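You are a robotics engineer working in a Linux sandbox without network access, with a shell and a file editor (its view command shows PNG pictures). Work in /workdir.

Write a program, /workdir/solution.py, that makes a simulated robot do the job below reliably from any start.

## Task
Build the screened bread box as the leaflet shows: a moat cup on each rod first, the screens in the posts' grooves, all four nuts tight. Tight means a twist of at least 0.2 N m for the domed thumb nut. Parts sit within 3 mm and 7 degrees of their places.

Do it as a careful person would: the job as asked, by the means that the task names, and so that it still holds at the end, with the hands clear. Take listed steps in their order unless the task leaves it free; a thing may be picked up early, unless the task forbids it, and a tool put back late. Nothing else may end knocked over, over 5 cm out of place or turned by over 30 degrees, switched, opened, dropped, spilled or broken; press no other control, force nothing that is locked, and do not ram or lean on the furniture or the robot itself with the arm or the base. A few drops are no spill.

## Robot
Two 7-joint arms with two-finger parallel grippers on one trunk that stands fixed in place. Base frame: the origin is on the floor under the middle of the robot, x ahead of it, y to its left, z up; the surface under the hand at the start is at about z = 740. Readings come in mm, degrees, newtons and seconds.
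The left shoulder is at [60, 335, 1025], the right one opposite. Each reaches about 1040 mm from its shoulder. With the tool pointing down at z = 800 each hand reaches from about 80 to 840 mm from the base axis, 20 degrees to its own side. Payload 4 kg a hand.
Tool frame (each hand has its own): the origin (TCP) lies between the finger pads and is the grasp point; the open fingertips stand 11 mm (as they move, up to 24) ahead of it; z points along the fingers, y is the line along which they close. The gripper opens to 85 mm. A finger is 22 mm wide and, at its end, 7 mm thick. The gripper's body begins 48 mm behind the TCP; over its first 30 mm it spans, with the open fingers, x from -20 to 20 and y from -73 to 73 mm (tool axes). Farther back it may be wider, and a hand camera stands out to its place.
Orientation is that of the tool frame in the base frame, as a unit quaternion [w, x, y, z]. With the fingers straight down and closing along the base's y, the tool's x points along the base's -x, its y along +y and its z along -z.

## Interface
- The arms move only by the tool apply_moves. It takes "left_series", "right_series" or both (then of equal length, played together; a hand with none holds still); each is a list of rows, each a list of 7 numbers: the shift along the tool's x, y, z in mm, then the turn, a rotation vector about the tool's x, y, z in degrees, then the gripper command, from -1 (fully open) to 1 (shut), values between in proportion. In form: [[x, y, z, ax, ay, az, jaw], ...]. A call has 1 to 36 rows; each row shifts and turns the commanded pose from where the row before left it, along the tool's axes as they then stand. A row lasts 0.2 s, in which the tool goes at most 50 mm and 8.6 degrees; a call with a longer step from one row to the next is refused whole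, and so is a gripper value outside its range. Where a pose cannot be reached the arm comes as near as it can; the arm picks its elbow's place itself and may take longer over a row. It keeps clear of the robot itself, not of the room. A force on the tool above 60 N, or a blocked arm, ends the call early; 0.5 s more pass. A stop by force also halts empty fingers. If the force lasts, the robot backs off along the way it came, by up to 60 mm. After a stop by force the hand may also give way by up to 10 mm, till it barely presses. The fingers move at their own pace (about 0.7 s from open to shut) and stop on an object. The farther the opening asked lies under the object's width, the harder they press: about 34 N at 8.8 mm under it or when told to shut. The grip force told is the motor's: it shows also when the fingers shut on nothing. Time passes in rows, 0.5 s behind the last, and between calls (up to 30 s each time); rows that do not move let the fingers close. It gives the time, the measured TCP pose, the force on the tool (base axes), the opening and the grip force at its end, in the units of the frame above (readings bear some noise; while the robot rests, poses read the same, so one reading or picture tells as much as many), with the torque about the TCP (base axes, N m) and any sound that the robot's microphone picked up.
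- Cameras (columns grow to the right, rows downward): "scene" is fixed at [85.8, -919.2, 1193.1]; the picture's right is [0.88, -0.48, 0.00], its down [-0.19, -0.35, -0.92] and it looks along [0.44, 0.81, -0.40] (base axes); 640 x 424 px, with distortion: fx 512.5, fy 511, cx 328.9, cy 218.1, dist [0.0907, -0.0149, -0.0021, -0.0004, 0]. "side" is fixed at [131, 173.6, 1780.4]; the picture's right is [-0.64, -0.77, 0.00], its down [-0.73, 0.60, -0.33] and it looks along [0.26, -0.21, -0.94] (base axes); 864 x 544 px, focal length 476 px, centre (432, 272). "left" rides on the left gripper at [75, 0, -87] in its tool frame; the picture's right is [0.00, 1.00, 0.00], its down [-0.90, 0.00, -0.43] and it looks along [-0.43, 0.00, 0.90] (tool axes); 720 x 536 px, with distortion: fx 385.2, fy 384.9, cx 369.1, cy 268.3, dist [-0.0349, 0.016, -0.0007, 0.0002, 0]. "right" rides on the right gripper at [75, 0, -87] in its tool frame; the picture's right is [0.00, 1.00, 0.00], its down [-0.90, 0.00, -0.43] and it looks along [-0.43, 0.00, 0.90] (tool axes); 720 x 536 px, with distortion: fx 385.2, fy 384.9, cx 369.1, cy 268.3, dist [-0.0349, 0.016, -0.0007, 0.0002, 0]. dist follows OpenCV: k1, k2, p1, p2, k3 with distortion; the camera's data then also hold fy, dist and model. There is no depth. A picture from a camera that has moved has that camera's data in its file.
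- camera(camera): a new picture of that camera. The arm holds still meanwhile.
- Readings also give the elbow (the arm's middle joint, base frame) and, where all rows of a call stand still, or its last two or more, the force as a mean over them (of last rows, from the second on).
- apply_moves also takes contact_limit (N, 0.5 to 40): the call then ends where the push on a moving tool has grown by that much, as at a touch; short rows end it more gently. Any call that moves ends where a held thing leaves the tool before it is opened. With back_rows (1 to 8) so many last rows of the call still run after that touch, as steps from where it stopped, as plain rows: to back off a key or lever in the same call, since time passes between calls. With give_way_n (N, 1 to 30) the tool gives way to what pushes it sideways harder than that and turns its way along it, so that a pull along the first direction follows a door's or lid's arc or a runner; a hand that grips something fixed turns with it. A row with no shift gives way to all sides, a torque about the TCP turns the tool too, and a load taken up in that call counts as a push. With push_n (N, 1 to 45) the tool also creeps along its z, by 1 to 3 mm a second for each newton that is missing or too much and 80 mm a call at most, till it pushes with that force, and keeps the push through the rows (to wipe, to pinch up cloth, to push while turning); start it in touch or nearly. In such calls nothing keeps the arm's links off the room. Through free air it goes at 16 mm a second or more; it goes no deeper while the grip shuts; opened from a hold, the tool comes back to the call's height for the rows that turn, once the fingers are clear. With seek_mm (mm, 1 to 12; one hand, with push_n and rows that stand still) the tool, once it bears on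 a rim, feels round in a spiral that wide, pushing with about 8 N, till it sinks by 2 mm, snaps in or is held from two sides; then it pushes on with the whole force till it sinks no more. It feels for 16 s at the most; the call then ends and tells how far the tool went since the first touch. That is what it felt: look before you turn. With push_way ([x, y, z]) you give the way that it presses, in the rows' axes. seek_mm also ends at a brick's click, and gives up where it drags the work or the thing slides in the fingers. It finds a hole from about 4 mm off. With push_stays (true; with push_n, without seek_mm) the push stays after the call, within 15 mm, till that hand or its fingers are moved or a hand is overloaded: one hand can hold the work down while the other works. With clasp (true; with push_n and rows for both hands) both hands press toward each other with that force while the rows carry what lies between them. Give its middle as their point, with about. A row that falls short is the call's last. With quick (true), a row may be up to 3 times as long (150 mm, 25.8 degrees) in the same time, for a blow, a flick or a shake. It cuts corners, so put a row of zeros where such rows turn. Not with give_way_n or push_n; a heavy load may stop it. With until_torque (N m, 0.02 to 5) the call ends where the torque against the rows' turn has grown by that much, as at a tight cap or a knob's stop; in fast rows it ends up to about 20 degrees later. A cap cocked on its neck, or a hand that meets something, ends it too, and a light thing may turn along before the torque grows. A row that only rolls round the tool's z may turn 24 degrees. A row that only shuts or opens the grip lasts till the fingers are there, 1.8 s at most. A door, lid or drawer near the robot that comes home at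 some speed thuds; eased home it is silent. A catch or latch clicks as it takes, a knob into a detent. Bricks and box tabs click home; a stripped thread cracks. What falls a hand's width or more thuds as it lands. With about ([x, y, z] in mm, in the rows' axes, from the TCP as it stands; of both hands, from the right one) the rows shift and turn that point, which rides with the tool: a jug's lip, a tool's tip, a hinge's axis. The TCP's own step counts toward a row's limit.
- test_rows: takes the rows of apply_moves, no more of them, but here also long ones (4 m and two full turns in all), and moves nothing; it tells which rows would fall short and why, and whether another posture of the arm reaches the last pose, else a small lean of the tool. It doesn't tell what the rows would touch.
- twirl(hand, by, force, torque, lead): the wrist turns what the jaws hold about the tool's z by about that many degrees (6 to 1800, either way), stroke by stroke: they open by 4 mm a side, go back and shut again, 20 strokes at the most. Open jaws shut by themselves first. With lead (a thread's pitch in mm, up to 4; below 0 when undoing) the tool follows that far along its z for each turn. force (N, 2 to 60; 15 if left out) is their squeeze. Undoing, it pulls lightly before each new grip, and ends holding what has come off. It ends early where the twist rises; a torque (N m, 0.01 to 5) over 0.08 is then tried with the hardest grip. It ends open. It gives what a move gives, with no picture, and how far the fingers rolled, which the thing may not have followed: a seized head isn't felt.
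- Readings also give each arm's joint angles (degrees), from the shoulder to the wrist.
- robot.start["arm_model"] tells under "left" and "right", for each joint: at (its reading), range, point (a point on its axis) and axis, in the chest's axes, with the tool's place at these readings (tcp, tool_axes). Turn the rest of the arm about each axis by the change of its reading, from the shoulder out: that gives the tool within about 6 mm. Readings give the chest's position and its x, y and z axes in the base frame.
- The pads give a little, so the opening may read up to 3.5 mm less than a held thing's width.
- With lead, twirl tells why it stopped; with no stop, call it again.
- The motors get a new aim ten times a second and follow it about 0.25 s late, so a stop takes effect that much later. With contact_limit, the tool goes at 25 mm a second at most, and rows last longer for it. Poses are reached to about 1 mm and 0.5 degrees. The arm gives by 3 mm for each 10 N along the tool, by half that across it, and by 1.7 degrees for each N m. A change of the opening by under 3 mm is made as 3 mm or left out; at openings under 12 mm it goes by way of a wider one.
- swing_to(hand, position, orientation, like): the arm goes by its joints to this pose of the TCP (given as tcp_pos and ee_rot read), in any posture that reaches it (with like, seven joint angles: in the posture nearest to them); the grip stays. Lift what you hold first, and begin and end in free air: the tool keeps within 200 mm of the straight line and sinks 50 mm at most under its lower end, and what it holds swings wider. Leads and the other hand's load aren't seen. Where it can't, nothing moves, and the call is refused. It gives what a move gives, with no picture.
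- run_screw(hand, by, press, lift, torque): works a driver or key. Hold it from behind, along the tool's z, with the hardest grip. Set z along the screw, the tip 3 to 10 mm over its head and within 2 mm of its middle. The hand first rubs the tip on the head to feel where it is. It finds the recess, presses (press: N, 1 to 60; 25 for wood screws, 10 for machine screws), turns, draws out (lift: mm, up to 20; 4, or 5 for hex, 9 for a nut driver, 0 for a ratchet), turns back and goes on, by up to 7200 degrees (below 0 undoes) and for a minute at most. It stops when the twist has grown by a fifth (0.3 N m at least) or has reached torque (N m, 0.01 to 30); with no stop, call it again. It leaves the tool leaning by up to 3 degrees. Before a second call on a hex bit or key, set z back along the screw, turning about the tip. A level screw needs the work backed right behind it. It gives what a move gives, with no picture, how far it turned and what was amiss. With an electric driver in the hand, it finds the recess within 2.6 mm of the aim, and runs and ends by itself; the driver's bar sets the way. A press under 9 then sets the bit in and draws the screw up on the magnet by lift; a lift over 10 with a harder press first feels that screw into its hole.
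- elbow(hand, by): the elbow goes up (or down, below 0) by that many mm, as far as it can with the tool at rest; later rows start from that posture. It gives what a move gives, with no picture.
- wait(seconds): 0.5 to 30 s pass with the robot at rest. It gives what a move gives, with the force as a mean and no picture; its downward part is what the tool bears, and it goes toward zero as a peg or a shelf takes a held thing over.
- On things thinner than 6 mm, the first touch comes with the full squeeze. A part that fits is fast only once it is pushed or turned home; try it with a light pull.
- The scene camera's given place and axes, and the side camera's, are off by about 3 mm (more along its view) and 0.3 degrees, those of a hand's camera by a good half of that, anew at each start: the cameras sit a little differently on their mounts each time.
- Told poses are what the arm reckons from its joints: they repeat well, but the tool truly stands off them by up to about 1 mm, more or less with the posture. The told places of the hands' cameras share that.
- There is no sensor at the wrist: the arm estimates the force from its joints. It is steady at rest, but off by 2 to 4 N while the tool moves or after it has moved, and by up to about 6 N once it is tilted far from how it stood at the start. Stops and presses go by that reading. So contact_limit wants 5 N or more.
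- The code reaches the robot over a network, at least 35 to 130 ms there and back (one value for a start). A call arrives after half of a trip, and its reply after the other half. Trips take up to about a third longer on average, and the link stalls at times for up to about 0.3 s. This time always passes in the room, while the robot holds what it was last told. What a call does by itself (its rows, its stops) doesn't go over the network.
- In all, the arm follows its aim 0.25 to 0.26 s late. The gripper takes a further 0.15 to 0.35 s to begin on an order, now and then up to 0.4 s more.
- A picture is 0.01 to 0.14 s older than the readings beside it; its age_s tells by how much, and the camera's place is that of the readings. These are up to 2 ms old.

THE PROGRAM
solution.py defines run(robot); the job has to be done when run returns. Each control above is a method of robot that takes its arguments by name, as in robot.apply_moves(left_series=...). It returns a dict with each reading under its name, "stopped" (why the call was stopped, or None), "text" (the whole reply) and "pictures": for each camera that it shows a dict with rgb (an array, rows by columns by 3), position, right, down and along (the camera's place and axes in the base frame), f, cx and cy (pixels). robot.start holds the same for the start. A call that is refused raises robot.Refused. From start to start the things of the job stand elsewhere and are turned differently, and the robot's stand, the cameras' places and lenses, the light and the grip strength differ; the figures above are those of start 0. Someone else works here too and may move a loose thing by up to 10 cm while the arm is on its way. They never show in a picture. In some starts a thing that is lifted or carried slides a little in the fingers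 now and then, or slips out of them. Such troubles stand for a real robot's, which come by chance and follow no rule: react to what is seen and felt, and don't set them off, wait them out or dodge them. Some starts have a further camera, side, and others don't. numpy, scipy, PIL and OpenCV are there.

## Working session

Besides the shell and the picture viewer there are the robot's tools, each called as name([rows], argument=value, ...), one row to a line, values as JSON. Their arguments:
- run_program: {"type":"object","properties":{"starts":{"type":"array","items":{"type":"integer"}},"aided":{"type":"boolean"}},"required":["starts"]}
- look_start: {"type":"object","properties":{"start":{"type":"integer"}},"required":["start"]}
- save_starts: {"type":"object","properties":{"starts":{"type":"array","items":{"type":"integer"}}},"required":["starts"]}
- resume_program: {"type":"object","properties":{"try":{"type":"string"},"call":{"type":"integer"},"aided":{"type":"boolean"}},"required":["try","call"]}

Start 0 reads:
clock: 0.0
left_tcp_pos: [518.6, 163.0, 983.9]
left_ee_rot: [0.0, 0.0, 1.0, 0.0]
left_force: [0.0, 0.0, 0.0]
left_ft_torque: [0.0, 0.0, 0.0]
left_width: 85.1
left_grasp_force: 0.2
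left_joint angles: [-3.5, 32.6, -39.3, 81.5, 20.9, 73.3, 142.7]
left_elbow: [281.9, 351.2, 1381.8]
right_tcp_pos: [464.2, -283.2, 1050.8]
right_ee_rot: [0.0, 0.0, 1.0, 0.0]
right_force: [0.0, 0.0, 0.0]
right_ft_torque: [0.0, 0.0, 0.0]
right_width: 85.1
right_grasp_force: 0.1
right_joint angles: [-41.3, 35.5, -82.7, 88.0, 35.3, 87.4, 138.4]
right_elbow: [233.0, -496.2, 1370.9]
chest position: [0.1, 0.1, 1024.8]
chest axes: [[1.0, 0.0004, 0.0], [-0.0004, 1.0, 0.0], [0.0, 0.0, 1.0]]
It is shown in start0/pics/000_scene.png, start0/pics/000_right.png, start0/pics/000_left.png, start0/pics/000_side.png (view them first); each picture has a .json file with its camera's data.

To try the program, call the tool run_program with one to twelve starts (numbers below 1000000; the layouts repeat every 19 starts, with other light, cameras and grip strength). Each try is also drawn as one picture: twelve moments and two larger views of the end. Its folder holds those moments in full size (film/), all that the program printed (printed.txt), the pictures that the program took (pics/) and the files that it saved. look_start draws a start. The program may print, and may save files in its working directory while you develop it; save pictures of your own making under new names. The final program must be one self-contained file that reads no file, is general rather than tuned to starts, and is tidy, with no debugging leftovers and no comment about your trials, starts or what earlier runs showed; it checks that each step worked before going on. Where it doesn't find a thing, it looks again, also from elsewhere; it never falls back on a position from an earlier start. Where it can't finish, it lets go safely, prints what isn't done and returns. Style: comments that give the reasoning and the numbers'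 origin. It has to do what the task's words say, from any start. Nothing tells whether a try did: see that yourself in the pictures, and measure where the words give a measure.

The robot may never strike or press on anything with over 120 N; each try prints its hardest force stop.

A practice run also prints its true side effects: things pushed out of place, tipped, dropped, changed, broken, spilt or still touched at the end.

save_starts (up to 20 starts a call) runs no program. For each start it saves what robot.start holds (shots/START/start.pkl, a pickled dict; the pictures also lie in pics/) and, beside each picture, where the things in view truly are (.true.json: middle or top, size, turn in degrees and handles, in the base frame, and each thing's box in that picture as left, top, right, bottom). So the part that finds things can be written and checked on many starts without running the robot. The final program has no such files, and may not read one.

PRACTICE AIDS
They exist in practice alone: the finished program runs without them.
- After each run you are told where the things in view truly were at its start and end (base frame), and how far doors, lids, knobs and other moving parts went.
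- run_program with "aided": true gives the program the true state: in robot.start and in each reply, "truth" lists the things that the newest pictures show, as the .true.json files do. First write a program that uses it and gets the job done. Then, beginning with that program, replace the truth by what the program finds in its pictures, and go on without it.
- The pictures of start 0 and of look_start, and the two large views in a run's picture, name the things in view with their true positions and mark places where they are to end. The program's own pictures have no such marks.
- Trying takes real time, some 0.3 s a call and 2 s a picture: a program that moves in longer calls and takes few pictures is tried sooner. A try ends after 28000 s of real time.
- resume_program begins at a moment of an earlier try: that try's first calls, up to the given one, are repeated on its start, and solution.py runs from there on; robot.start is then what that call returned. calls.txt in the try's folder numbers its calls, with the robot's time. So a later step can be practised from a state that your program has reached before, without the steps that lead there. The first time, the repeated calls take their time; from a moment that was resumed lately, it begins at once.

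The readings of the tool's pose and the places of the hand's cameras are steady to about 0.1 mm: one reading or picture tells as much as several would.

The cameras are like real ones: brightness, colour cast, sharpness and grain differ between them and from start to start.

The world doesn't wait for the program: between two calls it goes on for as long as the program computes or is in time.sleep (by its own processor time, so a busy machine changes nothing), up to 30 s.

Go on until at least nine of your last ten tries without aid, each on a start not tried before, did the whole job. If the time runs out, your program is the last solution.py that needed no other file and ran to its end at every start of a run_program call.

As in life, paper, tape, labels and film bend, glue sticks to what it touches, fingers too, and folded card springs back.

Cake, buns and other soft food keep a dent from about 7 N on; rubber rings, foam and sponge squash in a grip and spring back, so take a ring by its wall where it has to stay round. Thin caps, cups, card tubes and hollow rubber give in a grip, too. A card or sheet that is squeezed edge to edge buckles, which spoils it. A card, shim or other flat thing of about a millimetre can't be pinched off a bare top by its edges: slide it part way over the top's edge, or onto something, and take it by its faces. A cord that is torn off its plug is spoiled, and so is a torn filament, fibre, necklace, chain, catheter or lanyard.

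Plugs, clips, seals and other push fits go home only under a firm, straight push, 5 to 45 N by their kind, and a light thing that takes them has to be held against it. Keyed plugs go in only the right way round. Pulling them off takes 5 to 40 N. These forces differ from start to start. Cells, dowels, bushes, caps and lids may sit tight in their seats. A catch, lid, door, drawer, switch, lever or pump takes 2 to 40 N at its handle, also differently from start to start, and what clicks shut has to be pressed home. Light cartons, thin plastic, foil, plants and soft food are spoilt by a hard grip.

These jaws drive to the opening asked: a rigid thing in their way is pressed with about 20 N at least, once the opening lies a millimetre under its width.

```bash
cd /workdir; ls -laR . | head -50; for f in start0/pics/*.json; do echo $f; cat $f; echo; done; nproc; free -g; python3 -V; python3 -c "import cv2, scipy, numpy; print(cv2.__version__, scipy.__version__, numpy.__version__)"
```

```text
.:
total 16
drwxr-xr-x  4 agent agent 4096 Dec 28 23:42 .
drwxr-xr-x 22 root  root  4096 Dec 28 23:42 ..
drwxr-xr-x  2 agent agent 4096 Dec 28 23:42 pics
drwxr-xr-x  3 agent agent 4096 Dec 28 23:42 start0

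./pics:
total 8
drwxr-xr-x 2 agent agent 4096 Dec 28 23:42 .
drwxr-xr-x 4 agent agent 4096 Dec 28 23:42 ..

./start0:
total 12
drwxr-xr-x 3 agent agent 4096 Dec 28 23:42 .
drwxr-xr-x 4 agent agent 4096 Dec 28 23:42 ..
drwxr-xr-x 2 agent agent 4096 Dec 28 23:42 pics

./start0/pics:
total 2056
drwxr-xr-x 2 agent agent   4096 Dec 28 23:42 .
drwxr-xr-x 3 agent agent   4096 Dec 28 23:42 ..
-rw-r--r-- 1 agent agent    272 Jan  1  1970 000_left.json
-rw-r--r-- 1 agent agent 426495 Jan  1  1970 000_left.png
-rw-r--r-- 1 agent agent    273 Jan  1  1970 000_right.json
-rw-r--r-- 1 agent agent 475207 Jan  1  1970 000_right.png
-rw-r--r-- 1 agent agent    276 Jan  1  1970 000_scene.json
-rw-r--r-- 1 agent agent 429607 Jan  1  1970 000_scene.png
-rw-r--r-- 1 agent agent    197 Jan  1  1970 000_side.json
-rw-r--r-- 1 agent agent 739746 Jan  1  1970 000_side.png
start0/pics/000_left.json
{"position": [442.4, 162.6, 1071.4], "right": [0.0001, 1.0, -0.0006], "down": [0.9025, 0.0001, 0.4309], "along": [0.4309, -0.0006, -0.9025], "f": 385.2, "cx": 369.1, "cy": 268.3, "fy": 384.9, "dist": [-0.0349, 0.016, -0.0007, 0.0002, 0], "model": "radial", "age_s": 0.029}
start0/pics/000_right.json
{"position": [388.6, -283.5, 1138.0], "right": [0.0008, 1.0, -0.001], "down": [0.9024, -0.0003, 0.4309], "along": [0.4309, -0.0012, -0.9024], "f": 385.2, "cx": 369.1, "cy": 268.3, "fy": 384.9, "dist": [-0.0349, 0.016, -0.0007, 0.0002, 0], "model": "radial", "age_s": 0.052}
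start0/pics/000_scene.json
{"position": [85.8, -919.2, 1193.1], "right": [0.8785, -0.4778, 0.0], "down": [-0.1892, -0.3478, -0.9183], "along": [0.4388, 0.8067, -0.3959], "f": 512.5, "cx": 328.9, "cy": 218.1, "fy": 511.0, "dist": [0.0907, -0.0149, -0.0021, -0.0004, 0], "model": "radial", "age_s": 0.074}
start0/pics/000_side.json
{"position": [131.0, 173.6, 1780.4], "right": [-0.6379, -0.7701, 0.0], "down": [-0.7261, 0.6014, -0.3331], "along": [0.2566, -0.2125, -0.9429], "f": 475.9, "cx": 432.0, "cy": 272.0, "age_s": 0.076}
2
               total        used        free      shared  buff/cache   available
Mem:               3           0           3           0           0           3
Swap:              0           0           0
Python 3.13.15
4.12.0 1.16.1 2.3.5
```

View /workdir/start0/pics/000_scene.png

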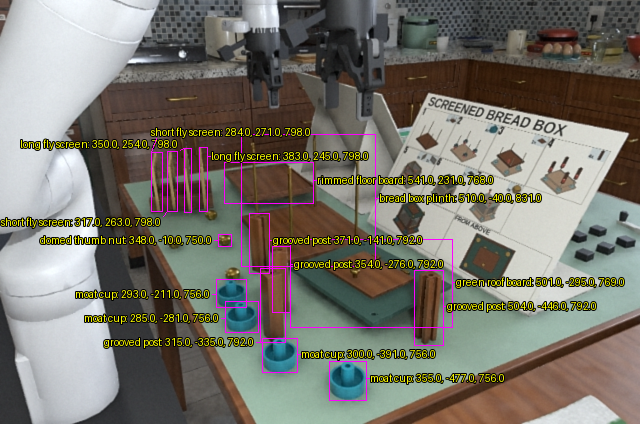

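View /workdir/start0/pics/000_right.png

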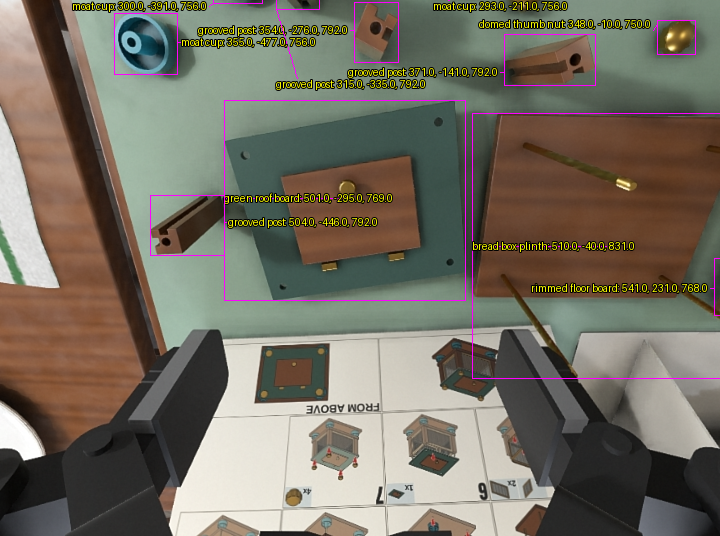

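View /workdir/start0/pics/000_left.png

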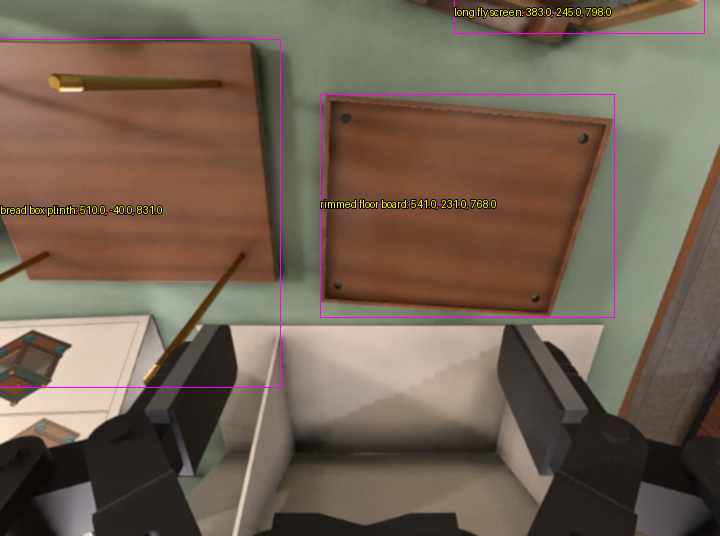

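View /workdir/start0/pics/000_side.png

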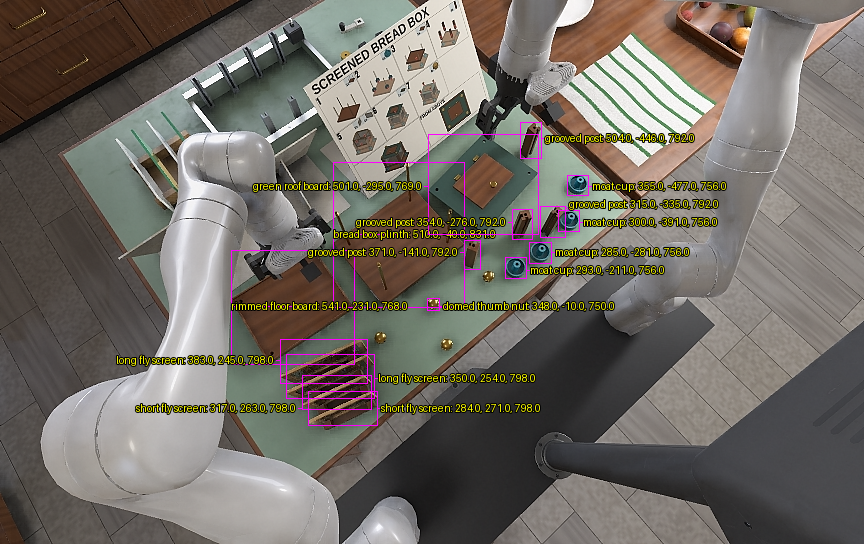

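save_starts(starts=[0,1,2,3,4,5,6,7,8,9,10,11,12,13,14,15,16,17,18])

```text
shots/0: start.pkl, pics/000_scene.true.json, pics/000_right.true.json, pics/000_left.true.json, pics/000_side.true.json
shots/1: start.pkl, pics/000_scene.true.json, pics/000_right.true.json, pics/000_left.true.json, pics/000_side.true.json
shots/2: start.pkl, pics/000_scene.true.json, pics/000_right.true.json, pics/000_left.true.json, pics/000_side.true.json
shots/3: start.pkl, pics/000_scene.true.json, pics/000_right.true.json, pics/000_left.true.json, pics/000_side.true.json
shots/4: start.pkl, pics/000_scene.true.json, pics/000_right.true.json, pics/000_left.true.json, pics/000_side.true.json
shots/5: start.pkl, pics/000_scene.true.json, pics/000_right.true.json, pics/000_left.true.json, pics/000_side.true.json
shots/6: start.pkl, pics/000_scene.true.json, pics/000_right.true.json, pics/000_left.true.json, pics/000_side.true.json
shots/7: start.pkl, pics/000_scene.true.json, pics/000_right.true.json, pics/000_left.true.json, pics/000_side.true.json
shots/8: start.pkl, pics/000_scene.true.json, pics/000_right.true.json, pics/000_left.true.json, pics/000_side.true.json
shots/9: start.pkl, pics/000_scene.true.json, pics/000_right.true.json, pics/000_left.true.json, pics/000_side.true.json
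shots/10: start.pkl, pics/000_scene.true.json, pics/000_right.true.json, pics/000_left.true.json, pics/000_side.true.json
shots/11: start.pkl, pics/000_scene.true.json, pics/000_right.true.json, pics/000_left.true.json, pics/000_side.true.json
shots/12: start.pkl, pics/000_scene.true.json, pics/000_right.true.json, pics/000_left.true.json, pics/000_side.true.json
shots/13: start.pkl, pics/000_scene.true.json, pics/000_right.true.json, pics/000_left.true.json, pics/000_side.true.json
shots/14: start.pkl, pics/000_scene.true.json, pics/000_right.true.json, pics/000_left.true.json, pics/000_side.true.json
shots/15: start.pkl, pics/000_scene.true.json, pics/000_right.true.json, pics/000_left.true.json, pics/000_side.true.json
shots/16: start.pkl, pics/000_scene.true.json, pics/000_right.true.json, pics/000_left.true.json, pics/000_side.true.json
shots/17: start.pkl, pics/000_scene.true.json, pics/000_right.true.json, pics/000_left.true.json, pics/000_side.true.json
shots/18: start.pkl, pics/000_scene.true.json, pics/000_right.true.json, pics/000_left.true.json, pics/000_side.true.json
```

```bash
cd /workdir; ls shots/0 shots/0/pics; cat shots/0/pics/000_side.true.json; python3 -c "
import pickle
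d=pickle.load(open('shots/0/start.pkl','rb'))
for k,v in d.items():
    if k=='pictures':
        for c,p in v.items(): print(c,{a:(b if a!='rgb' else b.shape) for a,b in p.items()})
    else: print(k,':',v)
"
```

```text
shots/0:
pics
start.pkl

shots/0/pics:
000_left.json
000_left.png
000_left.true.json
000_right.json
000_right.png
000_right.true.json
000_scene.json
000_scene.png
000_scene.true.json
000_side.json
000_side.png
000_side.true.json
{"time_s": 0.0, "things": [{"name": "bread box plinth", "centre": [510.0, -40.0, 831.0], "size": [236.0, 196.0, 181.0], "yaw": -90.0, "tilt": 0, "foot_top_z": [740.0, 921.0], "box": [333, 162, 464, 307]}, {"name": "rimmed floor board", "centre": [541.0, 231.0, 768.0], "size": [211.0, 171.0, 13.0], "yaw": -94.0, "tilt": 0, "foot_top_z": [762.0, 775.0], "box": [231, 250, 354, 364]}, {"name": "green roof board", "centre": [501.0, -295.0, 769.0], "size": [211.0, 171.0, 14.0], "yaw": -81.0, "tilt": 0, "foot_top_z": [762.0, 776.0], "box": [428, 134, 538, 234]}, {"name": "moat cup", "centre": [293.0, -211.0, 756.0], "size": [46.0, 46.0, 32.0], "yaw": -91.0, "tilt": 0, "foot_top_z": [740.0, 772.0], "box": [505, 257, 526, 278]}, {"name": "grooved post", "centre": [371.0, -141.0, 792.0], "size": [22.0, 22.0, 105.0], "yaw": -62.0, "tilt": 0, "foot_top_z": [740.0, 845.0], "box": [464, 240, 480, 269]}, {"name": "moat cup", "centre": [285.0, -281.0, 756.0], "size": [46.0, 46.0, 32.0], "yaw": -95.0, "tilt": 0, "foot_top_z": [740.0, 772.0], "box": [529, 242, 551, 263]}, {"name": "grooved post", "centre": [354.0, -276.0, 792.0], "size": [22.0, 22.0, 105.0], "yaw": 65.0, "tilt": 0, "foot_top_z": [740.0, 845.0], "box": [512, 209, 532, 239]}, {"name": "moat cup", "centre": [300.0, -391.0, 756.0], "size": [46.0, 46.0, 32.0], "yaw": -90.0, "tilt": 0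, "foot_top_z": [740.0, 772.0], "box": [558, 210, 579, 231]}, {"name": "grooved post", "centre": [315.0, -335.0, 792.0], "size": [22.0, 22.0, 105.0], "yaw": 7.0, "tilt": 0, "foot_top_z": [740.0, 845.0], "box": [540, 206, 565, 237]}, {"name": "moat cup", "centre": [355.0, -477.0, 756.0], "size": [46.0, 46.0, 32.0], "yaw": 70.0, "tilt": 0, "foot_top_z": [740.0, 772.0], "box": [567, 175, 588, 195]}, {"name": "grooved post", "centre": [504.0, -446.0, 792.0], "size": [22.0, 22.0, 105.0], "yaw": -178.0, "tilt": 0, "foot_top_z": [740.0, 845.0], "box": [520, 122, 541, 158]}, {"name": "long fly screen", "centre": [383.0, 245.0, 798.0], "size": [166.0, 6.0, 104.0], "yaw": -105.0, "tilt": 0, "foot_top_z": [746.0, 850.0], "box": [280, 339, 367, 383]}, {"name": "long fly screen", "centre": [350.0, 254.0, 798.0], "size": [166.0, 6.0, 104.0], "yaw": -105.0, "tilt": 0, "foot_top_z": [746.0, 850.0], "box": [286, 354, 374, 398]}, {"name": "short fly screen", "centre": [317.0, 263.0, 798.0], "size": [126.0, 6.0, 104.0], "yaw": -105.0, "tilt": 0, "foot_top_z": [746.0, 850.0], "box": [302, 375, 371, 409]}, {"name": "short fly screen", "centre": [284.0, 271.0, 798.0], "size": [126.0, 6.0, 104.0], "yaw": -105.0, "tilt": 0, "foot_top_z": [746.0, 850.0], "box": [308, 391, 377, 425]}, {"name": "domed thumb nut", "centre": [348.0, -10.0, 750.0], "size": [26.0, 25.0, 20.0], "yaw": -51.0, "tilt": 0, "foot_top_z": [740.0, 760.0], "box": [427, 298, 439, 310]}]}stopped : None
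text : clock: 0.0
left_tcp_pos: [518.6, 163.0, 983.9]
left_ee_rot: [0.0, 0.0, 1.0, 0.0]
left_force: [0.0, 0.0, 0.0]
left_ft_torque: [0.0, 0.0, 0.0]
left_width: 85.1
left_grasp_force: 0.2
left_joint angles: [-3.5, 32.6, -39.3, 81.5, 20.9, 73.3, 142.7]
left_elbow: [281.9, 351.2, 1381.8]
right_tcp_pos: [464.2, -283.2, 1050.8]
right_ee_rot: [0.0, 0.0, 1.0, 0.0]
right_force: [0.0, 0.0, 0.0]
right_ft_torque: [0.0, 0.0, 0.0]
right_width: 85.1
right_grasp_force: 0.1
right_joint angles: [-41.3, 35.5, -82.7, 88.0, 35.3, 87.4, 138.4]
right_elbow: [233.0, -496.2, 1370.9]
chest position: [0.1, 0.1, 1024.8]
chest axes: [[1.0, 0.0004, 0.0], [-0.0004, 1.0, 0.0], [0.0, 0.0, 1.0]]
clock : 0.0
left_tcp_pos : [518.6, 163.0, 983.9]
left_ee_rot : [0.0, 0.0, 1.0, 0.0]
left_force : [0.0, 0.0, 0.0]
left_ft_torque : [0.0, 0.0, 0.0]
left_width : 85.1
left_grasp_force : 0.2
left_joint angles : [-3.5, 32.6, -39.3, 81.5, 20.9, 73.3, 142.7]
left_elbow : [281.9, 351.2, 1381.8]
right_tcp_pos : [464.2, -283.2, 1050.8]
right_ee_rot : [0.0, 0.0, 1.0, 0.0]
right_force : [0.0, 0.0, 0.0]
right_ft_torque : [0.0, 0.0, 0.0]
right_width : 85.1
right_grasp_force : 0.1
right_joint angles : [-41.3, 35.5, -82.7, 88.0, 35.3, 87.4, 138.4]
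right_elbow : [233.0, -496.2, 1370.9]
chest position : [0.1, 0.1, 1024.8]
chest axes : [[1.0, 0.0004, 0.0], [-0.0004, 1.0, 0.0], [0.0, 0.0, 1.0]]
scene {'position': array([  85.8, -919.2, 1193.1]), 'right': array([ 0.8785, -0.4778,  0.    ]), 'down': array([-0.1892, -0.3478, -0.9183]), 'along': array([ 0.4388,  0.8067, -0.3959]), 'f': 512.5, 'cx': 328.9, 'cy': 218.1, 'fy': 511.0, 'dist': array([ 0.0907, -0.0149, -0.0021, -0.0004,  0.    ]), 'model': 'radial', 'age_s': 0.074, 'rgb': (424, 640, 3)}
right {'position': array([ 388.6, -283.5, 1138. ]), 'right': array([ 8.e-04,  1.e+00, -1.e-03]), 'down': array([ 9.024e-01, -3.000e-04,  4.309e-01]), 'along': array([ 0.4309, -0.0012, -0.9024]), 'f': 385.2, 'cx': 369.1, 'cy': 268.3, 'fy': 384.9, 'dist': array([-0.0349,  0.016 , -0.0007,  0.0002,  0.    ]), 'model': 'radial', 'age_s': 0.052, 'rgb': (536, 720, 3)}
left {'position': array([ 442.4,  162.6, 1071.4]), 'right': array([ 1.e-04,  1.e+00, -6.e-04]), 'down': array([9.025e-01, 1.000e-04, 4.309e-01]), 'along': array([ 4.309e-01, -6.000e-04, -9.025e-01]), 'f': 385.2, 'cx': 369.1, 'cy': 268.3, 'fy': 384.9, 'dist': array([-0.0349,  0.016 , -0.0007,  0.0002,  0.    ]), 'model': 'radial', 'age_s': 0.029, 'rgb': (536, 720, 3)}
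side {'position': array([ 131. ,  173.6, 1780.4]), 'right': array([-0.6379, -0.7701,  0.    ]), 'down': array([-0.7261,  0.6014, -0.3331]), 'along': array([ 0.2566, -0.2125, -0.9429]), 'f': 475.9, 'cx': 432.0, 'cy': 272.0, 'age_s': 0.076, 'rgb': (544, 864, 3)}
arm_model : {'left': {'at': [-3.54, 32.55, -39.3, 81.5, 20.86, 73.27, 142.69], 'range': [[-175.0, 175.0], [-126.0, 126.0], [-175.0, 175.0], [2.0, 145.0], [-175.0, 175.0], [-117.0, 117.0], [-175.0, 175.0]], 'point': [[60.0, 330.0, -128.4], [59.7, 335.4, 0.0], [172.3, 348.7, 177.3], [282.2, 350.6, 356.8], [437.9, 224.5, 299.1], [518.5, 162.8, 268.7], [518.5, 162.7, 101.2]], 'axis': [[0.0, 0.0, -1.0], [-0.0618, 0.9981, 0.0], [0.5371, 0.0332, 0.8429], [0.485, 0.8054, -0.3408], [0.7619, -0.5805, -0.2873], [0.6061, 0.7954, 0.0002], [0.0005, -0.0001, -1.0]], 'slides': [False, False, False, False, False, False, False], 'tcp': [518.5, 162.7, -40.8], 'tool_axes': [[-1.0, -0.0001, -0.0005], [-0.0001, 1.0, -0.0001], [0.0005, -0.0001, -1.0]]}, 'right': {'at': [-41.32, 35.54, -82.75, 88.01, 35.3, 87.41, 138.36], 'range': [[-175.0, 175.0], [-126.0, 126.0], [-175.0, 175.0], [2.0, 145.0], [-175.0, 175.0], [-117.0, 117.0], [-175.0, 175.0]], 'point': [[60.0, -330.0, -128.4], [56.5, -334.0, 0.0], [144.1, -419.6, 171.2], [232.6, -496.3, 346.1], [384.9, -354.0, 340.3], [463.9, -283.6, 335.6], [463.9, -283.6, 168.1]], 'axis': [[0.0, 0.0, 1.0], [0.6603, 0.751, 0.0], [-0.4365, 0.3838, -0.8137], [-0.5228, 0.6278, 0.5766], [-0.7469, -0.6634, 0.045], [-0.6641, 0.7477, -0.0008], [-0.0006, 0.0005, 1.0]], 'slides': [False, False, False, False, False, False, False], 'tcp': [464.0, -283.7, 26.1], 'tool_axes': [[-1.0, 0.0005, -0.0006], [0.0005, 1.0, -0.0005], [0.0006, -0.0005, -1.0]]}}
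```

```bash
cd /workdir; cat > lib_dev.py <<'E'
import json,pickle,glob,numpy as np
def truth(s):
    T={}
    for f in sorted(glob.glob(f'/workdir/shots/{s}/pics/*.true.json')):
        for t in json.load(open(f))['things']:
            T[(t['name'],tuple(t['centre']))]=t
    return [T[k] for k in sorted(T)]
def start(s): return pickle.load(open(f'/workdir/shots/{s}/start.pkl','rb'))
E
python3 -c "
from lib_dev import *
for s in range(19):
    d=start(s)
    print('---',s,list(d['pictures']),d['left_tcp_pos'],d['right_tcp_pos'],d['chest position'], d['pictures']['scene']['position'])
    for t in truth(s):
        print('   ',t['name'],t['centre'],t['size'],t['yaw'],{k:v for k,v in t.items() if k not in('name','centre','size','yaw','box','foot_top_z','tilt')} or '')
" | cut -c1-200 > truths.txt; head -100 truths.txt; grep -- --- truths.txt
```

```text
--- 0 ['scene', 'right', 'left', 'side'] [518.6, 163.0, 983.9] [464.2, -283.2, 1050.8] [0.1, 0.1, 1024.8] [  85.8 -919.2 1193.1]
    bread box plinth [510.0, -40.0, 831.0] [236.0, 196.0, 181.0] -90.0 
    domed thumb nut [348.0, -10.0, 750.0] [26.0, 25.0, 20.0] -51.0 
    green roof board [501.0, -295.0, 769.0] [211.0, 171.0, 14.0] -81.0 
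    grooved post [315.0, -335.0, 792.0] [22.0, 22.0, 105.0] 7.0 
    grooved post [354.0, -276.0, 792.0] [22.0, 22.0, 105.0] 65.0 
    grooved post [371.0, -141.0, 792.0] [22.0, 22.0, 105.0] -62.0 
    grooved post [504.0, -446.0, 792.0] [22.0, 22.0, 105.0] -178.0 
    long fly screen [350.0, 254.0, 798.0] [166.0, 6.0, 104.0] -105.0 
    long fly screen [383.0, 245.0, 798.0] [166.0, 6.0, 104.0] -105.0 
    moat cup [285.0, -281.0, 756.0] [46.0, 46.0, 32.0] -95.0 
    moat cup [293.0, -211.0, 756.0] [46.0, 46.0, 32.0] -91.0 
    moat cup [300.0, -391.0, 756.0] [46.0, 46.0, 32.0] -90.0 
    moat cup [355.0, -477.0, 756.0] [46.0, 46.0, 32.0] 70.0 
    rimmed floor board [541.0, 231.0, 768.0] [211.0, 171.0, 13.0] -94.0 
    short fly screen [284.0, 271.0, 798.0] [126.0, 6.0, 104.0] -105.0 
    short fly screen [317.0, 263.0, 798.0] [126.0, 6.0, 104.0] -105.0 
--- 1 ['scene', 'right', 'left', 'side'] [535.7, 89.7, 1020.1] [556.8, -464.4, 995.7] [-0.1, -0.2, 1024.8] [ 131.6  755.7 1229.3]
    bread box plinth [503.0, -88.0, 831.0] [236.0, 196.0, 181.0] -100.0 
    domed thumb nut [266.0, -27.0, 750.0] [26.0, 25.0, 20.0] 69.0 
    green roof board [528.0, -383.0, 769.0] [211.0, 171.0, 14.0] -104.0 
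    grooved post [274.0, -175.0, 792.0] [22.0, 22.0, 105.0] -64.0 
    grooved post [368.0, -345.0, 792.0] [22.0, 22.0, 105.0] 3.0 
    grooved post [390.0, -279.0, 792.0] [22.0, 22.0, 105.0] 71.0 
    grooved post [391.0, -507.0, 792.0] [22.0, 22.0, 105.0] 178.0 
    long fly screen [339.0, 203.0, 798.0] [166.0, 6.0, 104.0] -94.0 
    long fly screen [373.0, 201.0, 798.0] [166.0, 6.0, 104.0] -94.0 
    moat cup [266.0, -343.0, 756.0] [46.0, 46.0, 32.0] -91.0 
    moat cup [279.0, -257.0, 756.0] [46.0, 46.0, 32.0] -101.0 
    moat cup [280.0, -526.0, 756.0] [46.0, 46.0, 32.0] -54.0 
    moat cup [304.0, -418.0, 756.0] [46.0, 46.0, 32.0] -94.0 
    rimmed floor board [516.0, 186.0, 768.0] [211.0, 171.0, 13.0] -88.0 
    short fly screen [271.0, 207.0, 798.0] [126.0, 6.0, 104.0] -94.0 
    short fly screen [305.0, 205.0, 798.0] [126.0, 6.0, 104.0] -94.0 
--- 2 ['scene', 'right', 'left', 'side'] [419.8, 187.0, 1071.4] [513.3, -178.2, 1040.7] [-0.1, -0.0, 1024.9] [ 271.6 -902.1 1249.9]
    bread box plinth [536.0, -7.0, 831.0] [236.0, 196.0, 181.0] -91.0 
    domed thumb nut [382.0, 70.0, 750.0] [26.0, 25.0, 20.0] 30.0 
    green roof board [555.0, -268.0, 769.0] [211.0, 171.0, 14.0] -93.0 
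    grooved post [400.0, -356.0, 792.0] [22.0, 22.0, 105.0] 172.0 
    grooved post [414.0, -233.0, 792.0] [22.0, 22.0, 105.0] 94.0 
    grooved post [419.0, -192.0, 792.0] [22.0, 22.0, 105.0] -112.0 
    grooved post [434.0, -310.0, 792.0] [22.0, 22.0, 105.0] 8.0 
    long fly screen [395.0, 320.0, 798.0] [166.0, 6.0, 104.0] -57.0 
    long fly screen [423.0, 339.0, 798.0] [166.0, 6.0, 104.0] -57.0 
    moat cup [321.0, -106.0, 756.0] [46.0, 46.0, 32.0] -65.0 
    moat cup [331.0, -298.0, 756.0] [46.0, 46.0, 32.0] -117.0 
    moat cup [340.0, -426.0, 756.0] [46.0, 46.0, 32.0] -66.0 
    moat cup [355.0, -196.0, 756.0] [46.0, 46.0, 32.0] -62.0 
    rimmed floor board [578.0, 238.0, 768.0] [211.0, 171.0, 13.0] -87.0 
    short fly screen [338.0, 283.0, 798.0] [126.0, 6.0, 104.0] -57.0 
    short fly screen [366.0, 302.0, 798.0] [126.0, 6.0, 104.0] -57.0 
--- 3 ['scene', 'right', 'left', 'side'] [453.0, 78.2, 1054.6] [482.7, -251.1, 1028.2] [-0.1, -0.0, 1024.8] [ 230.4 -966.5 1110.9]
    bread box plinth [571.0, -56.0, 831.0] [236.0, 196.0, 181.0] -91.0 
    domed thumb nut [387.0, 5.0, 750.0] [26.0, 25.0, 20.0] -47.0 
    green roof board [590.0, -305.0, 769.0] [211.0, 171.0, 14.0] -86.0 
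    grooved post [336.0, -167.0, 792.0] [22.0, 22.0, 105.0] 99.0 
    grooved post [424.0, -276.0, 792.0] [22.0, 22.0, 105.0] 10.0 
    grooved post [432.0, -417.0, 792.0] [22.0, 22.0, 105.0] -156.0 
    grooved post [468.0, -277.0, 792.0] [22.0, 22.0, 105.0] -92.0 
    long fly screen [391.0, 270.0, 798.0] [166.0, 6.0, 104.0] -89.0 
    long fly screen [425.0, 271.0, 798.0] [166.0, 6.0, 104.0] -89.0 
    moat cup [319.0, -391.0, 756.0] [46.0, 46.0, 32.0] -79.0 
    moat cup [359.0, -296.0, 756.0] [46.0, 46.0, 32.0] -86.0 
    moat cup [399.0, -157.0, 756.0] [46.0, 46.0, 32.0] 71.0 
    moat cup [519.0, -466.0, 756.0] [46.0, 46.0, 32.0] 162.0 
    rimmed floor board [579.0, 235.0, 768.0] [211.0, 171.0, 13.0] -79.0 
    short fly screen [323.0, 269.0, 798.0] [126.0, 6.0, 104.0] -89.0 
    short fly screen [357.0, 270.0, 798.0] [126.0, 6.0, 104.0] -89.0 
--- 4 ['scene', 'right', 'left', 'side'] [513.4, 179.5, 984.0] [470.5, -272.8, 1004.0] [-0.3, -0.2, 1024.9] [  66.7 -768.9 1256.6]
    bread box plinth [616.0, 0.0, 831.0] [236.0, 196.0, 181.0] 178.0 
    domed thumb nut [458.0, 131.0, 750.0] [26.0, 25.0, 20.0] 45.0 
    green roof board [621.0, -239.0, 769.0] [211.0, 171.0, 14.0] -95.0 
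    grooved post [462.0, -244.0, 792.0] [22.0, 22.0, 105.0] 85.0 
    grooved post [465.0, -189.0, 792.0] [22.0, 22.0, 105.0] -111.0 
    grooved post [473.0, -306.0, 792.0] [22.0, 22.0, 105.0] -18.0 
    grooved post [559.0, -398.0, 792.0] [22.0, 22.0, 105.0] 163.0 
    long fly screen [453.0, 293.0, 798.0] [166.0, 6.0, 104.0] -88.0 
    long fly screen [487.0, 294.0, 798.0] [166.0, 6.0, 104.0] -88.0 
    moat cup [392.0, -220.0, 756.0] [46.0, 46.0, 32.0] -81.0 
    moat cup [394.0, -305.0, 756.0] [46.0, 46.0, 32.0] -99.0 
    moat cup [411.0, -417.0, 756.0] [46.0, 46.0, 32.0] -93.0 
    moat cup [421.0, -109.0, 756.0] [46.0, 46.0, 32.0] -125.0 
    rimmed floor board [644.0, 240.0, 768.0] [211.0, 171.0, 13.0] -93.0 
    short fly screen [385.0, 291.0, 798.0] [126.0, 6.0, 104.0] -88.0 
    short fly screen [419.0, 292.0, 798.0] [126.0, 6.0, 104.0] -88.0 
--- 5 ['scene', 'right', 'left', 'side'] [488.5, 237.1, 1054.2] [520.1, -156.2, 1029.2] [0.0, -0.0, 1024.8] [  83.  -906.8 1079.7]
    bread box plinth [481.0, 4.0, 831.0] [236.0, 196.0, 181.0] -88.0 
    domed thumb nut [404.0, 178.0, 750.0] [26.0, 25.0, 20.0] 104.0 
    green roof board [509.0, -278.0, 769.0] [211.0, 171.0, 14.0] -85.0 
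    grooved post [291.0, -325.0, 792.0] [22.0, 22.0, 105.0] 156.0 
    grooved post [337.0, -127.0, 792.0] [22.0, 22.0, 105.0] -86.0 
    grooved post [352.0, -289.0, 792.0] [22.0, 22.0, 105.0] -26.0 
    grooved post [367.0, -238.0, 792.0] [22.0, 22.0, 105.0] 69.0 
    long fly screen [344.0, 324.0, 798.0] [166.0, 6.0, 104.0] -89.0 
    long fly screen [378.0, 325.0, 798.0] [166.0, 6.0, 104.0] -89.0 
    moat cup [276.0, -106.0, 756.0] [46.0, 46.0, 32.0] -61.0 
    moat cup [280.0, -268.0, 756.0] [46.0, 46.0, 32.0] -81.0 
    moat cup [305.0, -190.0, 756.0] [46.0, 46.0, 32.0] -85.0 
    moat cup [352.0, -430.0, 756.0] [46.0, 46.0, 32.0] -96.0 
    rimmed floor board [520.0, 293.0, 768.0] [211.0, 171.0, 13.0] -93.0 
--- 0 ['scene', 'right', 'left', 'side'] [518.6, 163.0, 983.9] [464.2, -283.2, 1050.8] [0.1, 0.1, 1024.8] [  85.8 -919.2 1193.1]
--- 1 ['scene', 'right', 'left', 'side'] [535.7, 89.7, 1020.1] [556.8, -464.4, 995.7] [-0.1, -0.2, 1024.8] [ 131.6  755.7 1229.3]
--- 2 ['scene', 'right', 'left', 'side'] [419.8, 187.0, 1071.4] [513.3, -178.2, 1040.7] [-0.1, -0.0, 1024.9] [ 271.6 -902.1 1249.9]
--- 3 ['scene', 'right', 'left', 'side'] [453.0, 78.2, 1054.6] [482.7, -251.1, 1028.2] [-0.1, -0.0, 1024.8] [ 230.4 -966.5 1110.9]
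--- 4 ['scene', 'right', 'left', 'side'] [513.4, 179.5, 984.0] [470.5, -272.8, 1004.0] [-0.3, -0.2, 1024.9] [  66.7 -768.9 1256.6]
--- 5 ['scene', 'right', 'left', 'side'] [488.5, 237.1, 1054.2] [520.1, -156.2, 1029.2] [0.0, -0.0, 1024.8] [  83.  -906.8 1079.7]
--- 6 ['scene', 'right', 'left', 'side'] [537.4, 80.5, 1012.7] [504.1, -284.1, 986.0] [-0.1, 0.1, 1024.8] [ 199.  -893.6 1265.4]
--- 7 ['scene', 'right', 'left', 'side'] [491.5, 232.0, 1039.7] [441.0, -129.7, 1091.6] [0.2, -0.1, 1024.8] [ 162.1 -848.8 1214. ]
--- 8 ['scene', 'right', 'left', 'side'] [476.6, 259.8, 1084.0] [495.3, -224.5, 984.0] [-0.1, -0.0, 1024.7] [  66.8 -776.9 1098.9]
--- 9 ['scene', 'right', 'left', 'side'] [506.2, 197.1, 1040.7] [498.3, -216.6, 1038.1] [0.2, 0.1, 1024.7] [ 330.6 -894.5 1316.6]
--- 10 ['scene', 'right', 'left', 'side'] [492.8, 228.5, 1068.7] [447.1, -106.9, 1050.2] [-0.0, -0.0, 1024.8] [  58.6  834.1 1073. ]
--- 11 ['scene', 'right', 'left', 'side'] [495.0, 224.1, 1032.5] [555.9, -300.5, 984.5] [0.2, -0.0, 1024.8] [   9.8 -892.2 1107.3]
--- 12 ['scene', 'right', 'left', 'side'] [503.4, 207.2, 989.8] [486.4, -243.0, 990.6] [0.1, -0.1, 1024.7] [ 234.6 -807.3 1261.1]
--- 13 ['scene', 'right', 'left', 'side'] [439.2, 136.5, 1085.0] [478.6, -258.1, 1043.9] [-0.1, 0.1, 1024.9] [ 232.6 -876.8 1277. ]
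--- 14 ['scene', 'right', 'left', 'side'] [508.2, 192.9, 991.5] [494.6, -225.7, 1015.5] [0.2, 0.1, 1025.1] [  23.1 -847.3 1267.8]
--- 15 ['scene', 'right', 'left', 'side'] [515.3, 173.8, 1040.1] [515.6, -173.6, 1014.9] [0.1, 0.0, 1025.0] [  -22.4 -1542.4  1594.7]
--- 16 ['scene', 'right', 'left', 'side'] [526.7, 134.5, 1011.0] [497.7, -395.4, 1092.1] [0.0, 0.0, 1024.7] [ -145.4 -1168.9  1305.7]
--- 17 ['scene', 'right', 'left', 'side'] [549.2, 351.8, 997.5] [444.7, -119.2, 1078.8] [-0.1, 0.1, 1024.8] [  68.7  795.7 1218. ]
--- 18 ['scene', 'right', 'left', 'side'] [445.6, 113.9, 1050.7] [453.3, -300.1, 1070.4] [0.0, -0.0, 1024.7] [ 171.2  845.2 1066.3]
```

```bash
cd /workdir; python3 -c "
import cv2,numpy as np
ims=[cv2.imread(f'shots/{s}/pics/000_scene.png') for s in range(19)]
print([i.shape for i in ims])
ims=[cv2.resize(i,(640,424)) for i in ims]
cv2.imwrite('v1.png',np.vstack([np.hstack(ims[i*3:i*3+3]) for i in range(3)]))
cv2.imwrite('v2.png',np.vstack([np.hstack(ims[9+i*3:9+i*3+3]) for i in range(3)]))
"
```

```text
[(424, 640, 3), (424, 640, 3), (424, 640, 3), (424, 640, 3), (424, 640, 3), (424, 640, 3), (424, 640, 3), (424, 640, 3), (424, 640, 3), (424, 640, 3), (424, 640, 3), (424, 640, 3), (424, 640, 3), (424, 640, 3), (424, 640, 3), (424, 640, 3), (424, 640, 3), (424, 640, 3), (424, 640, 3)]
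```

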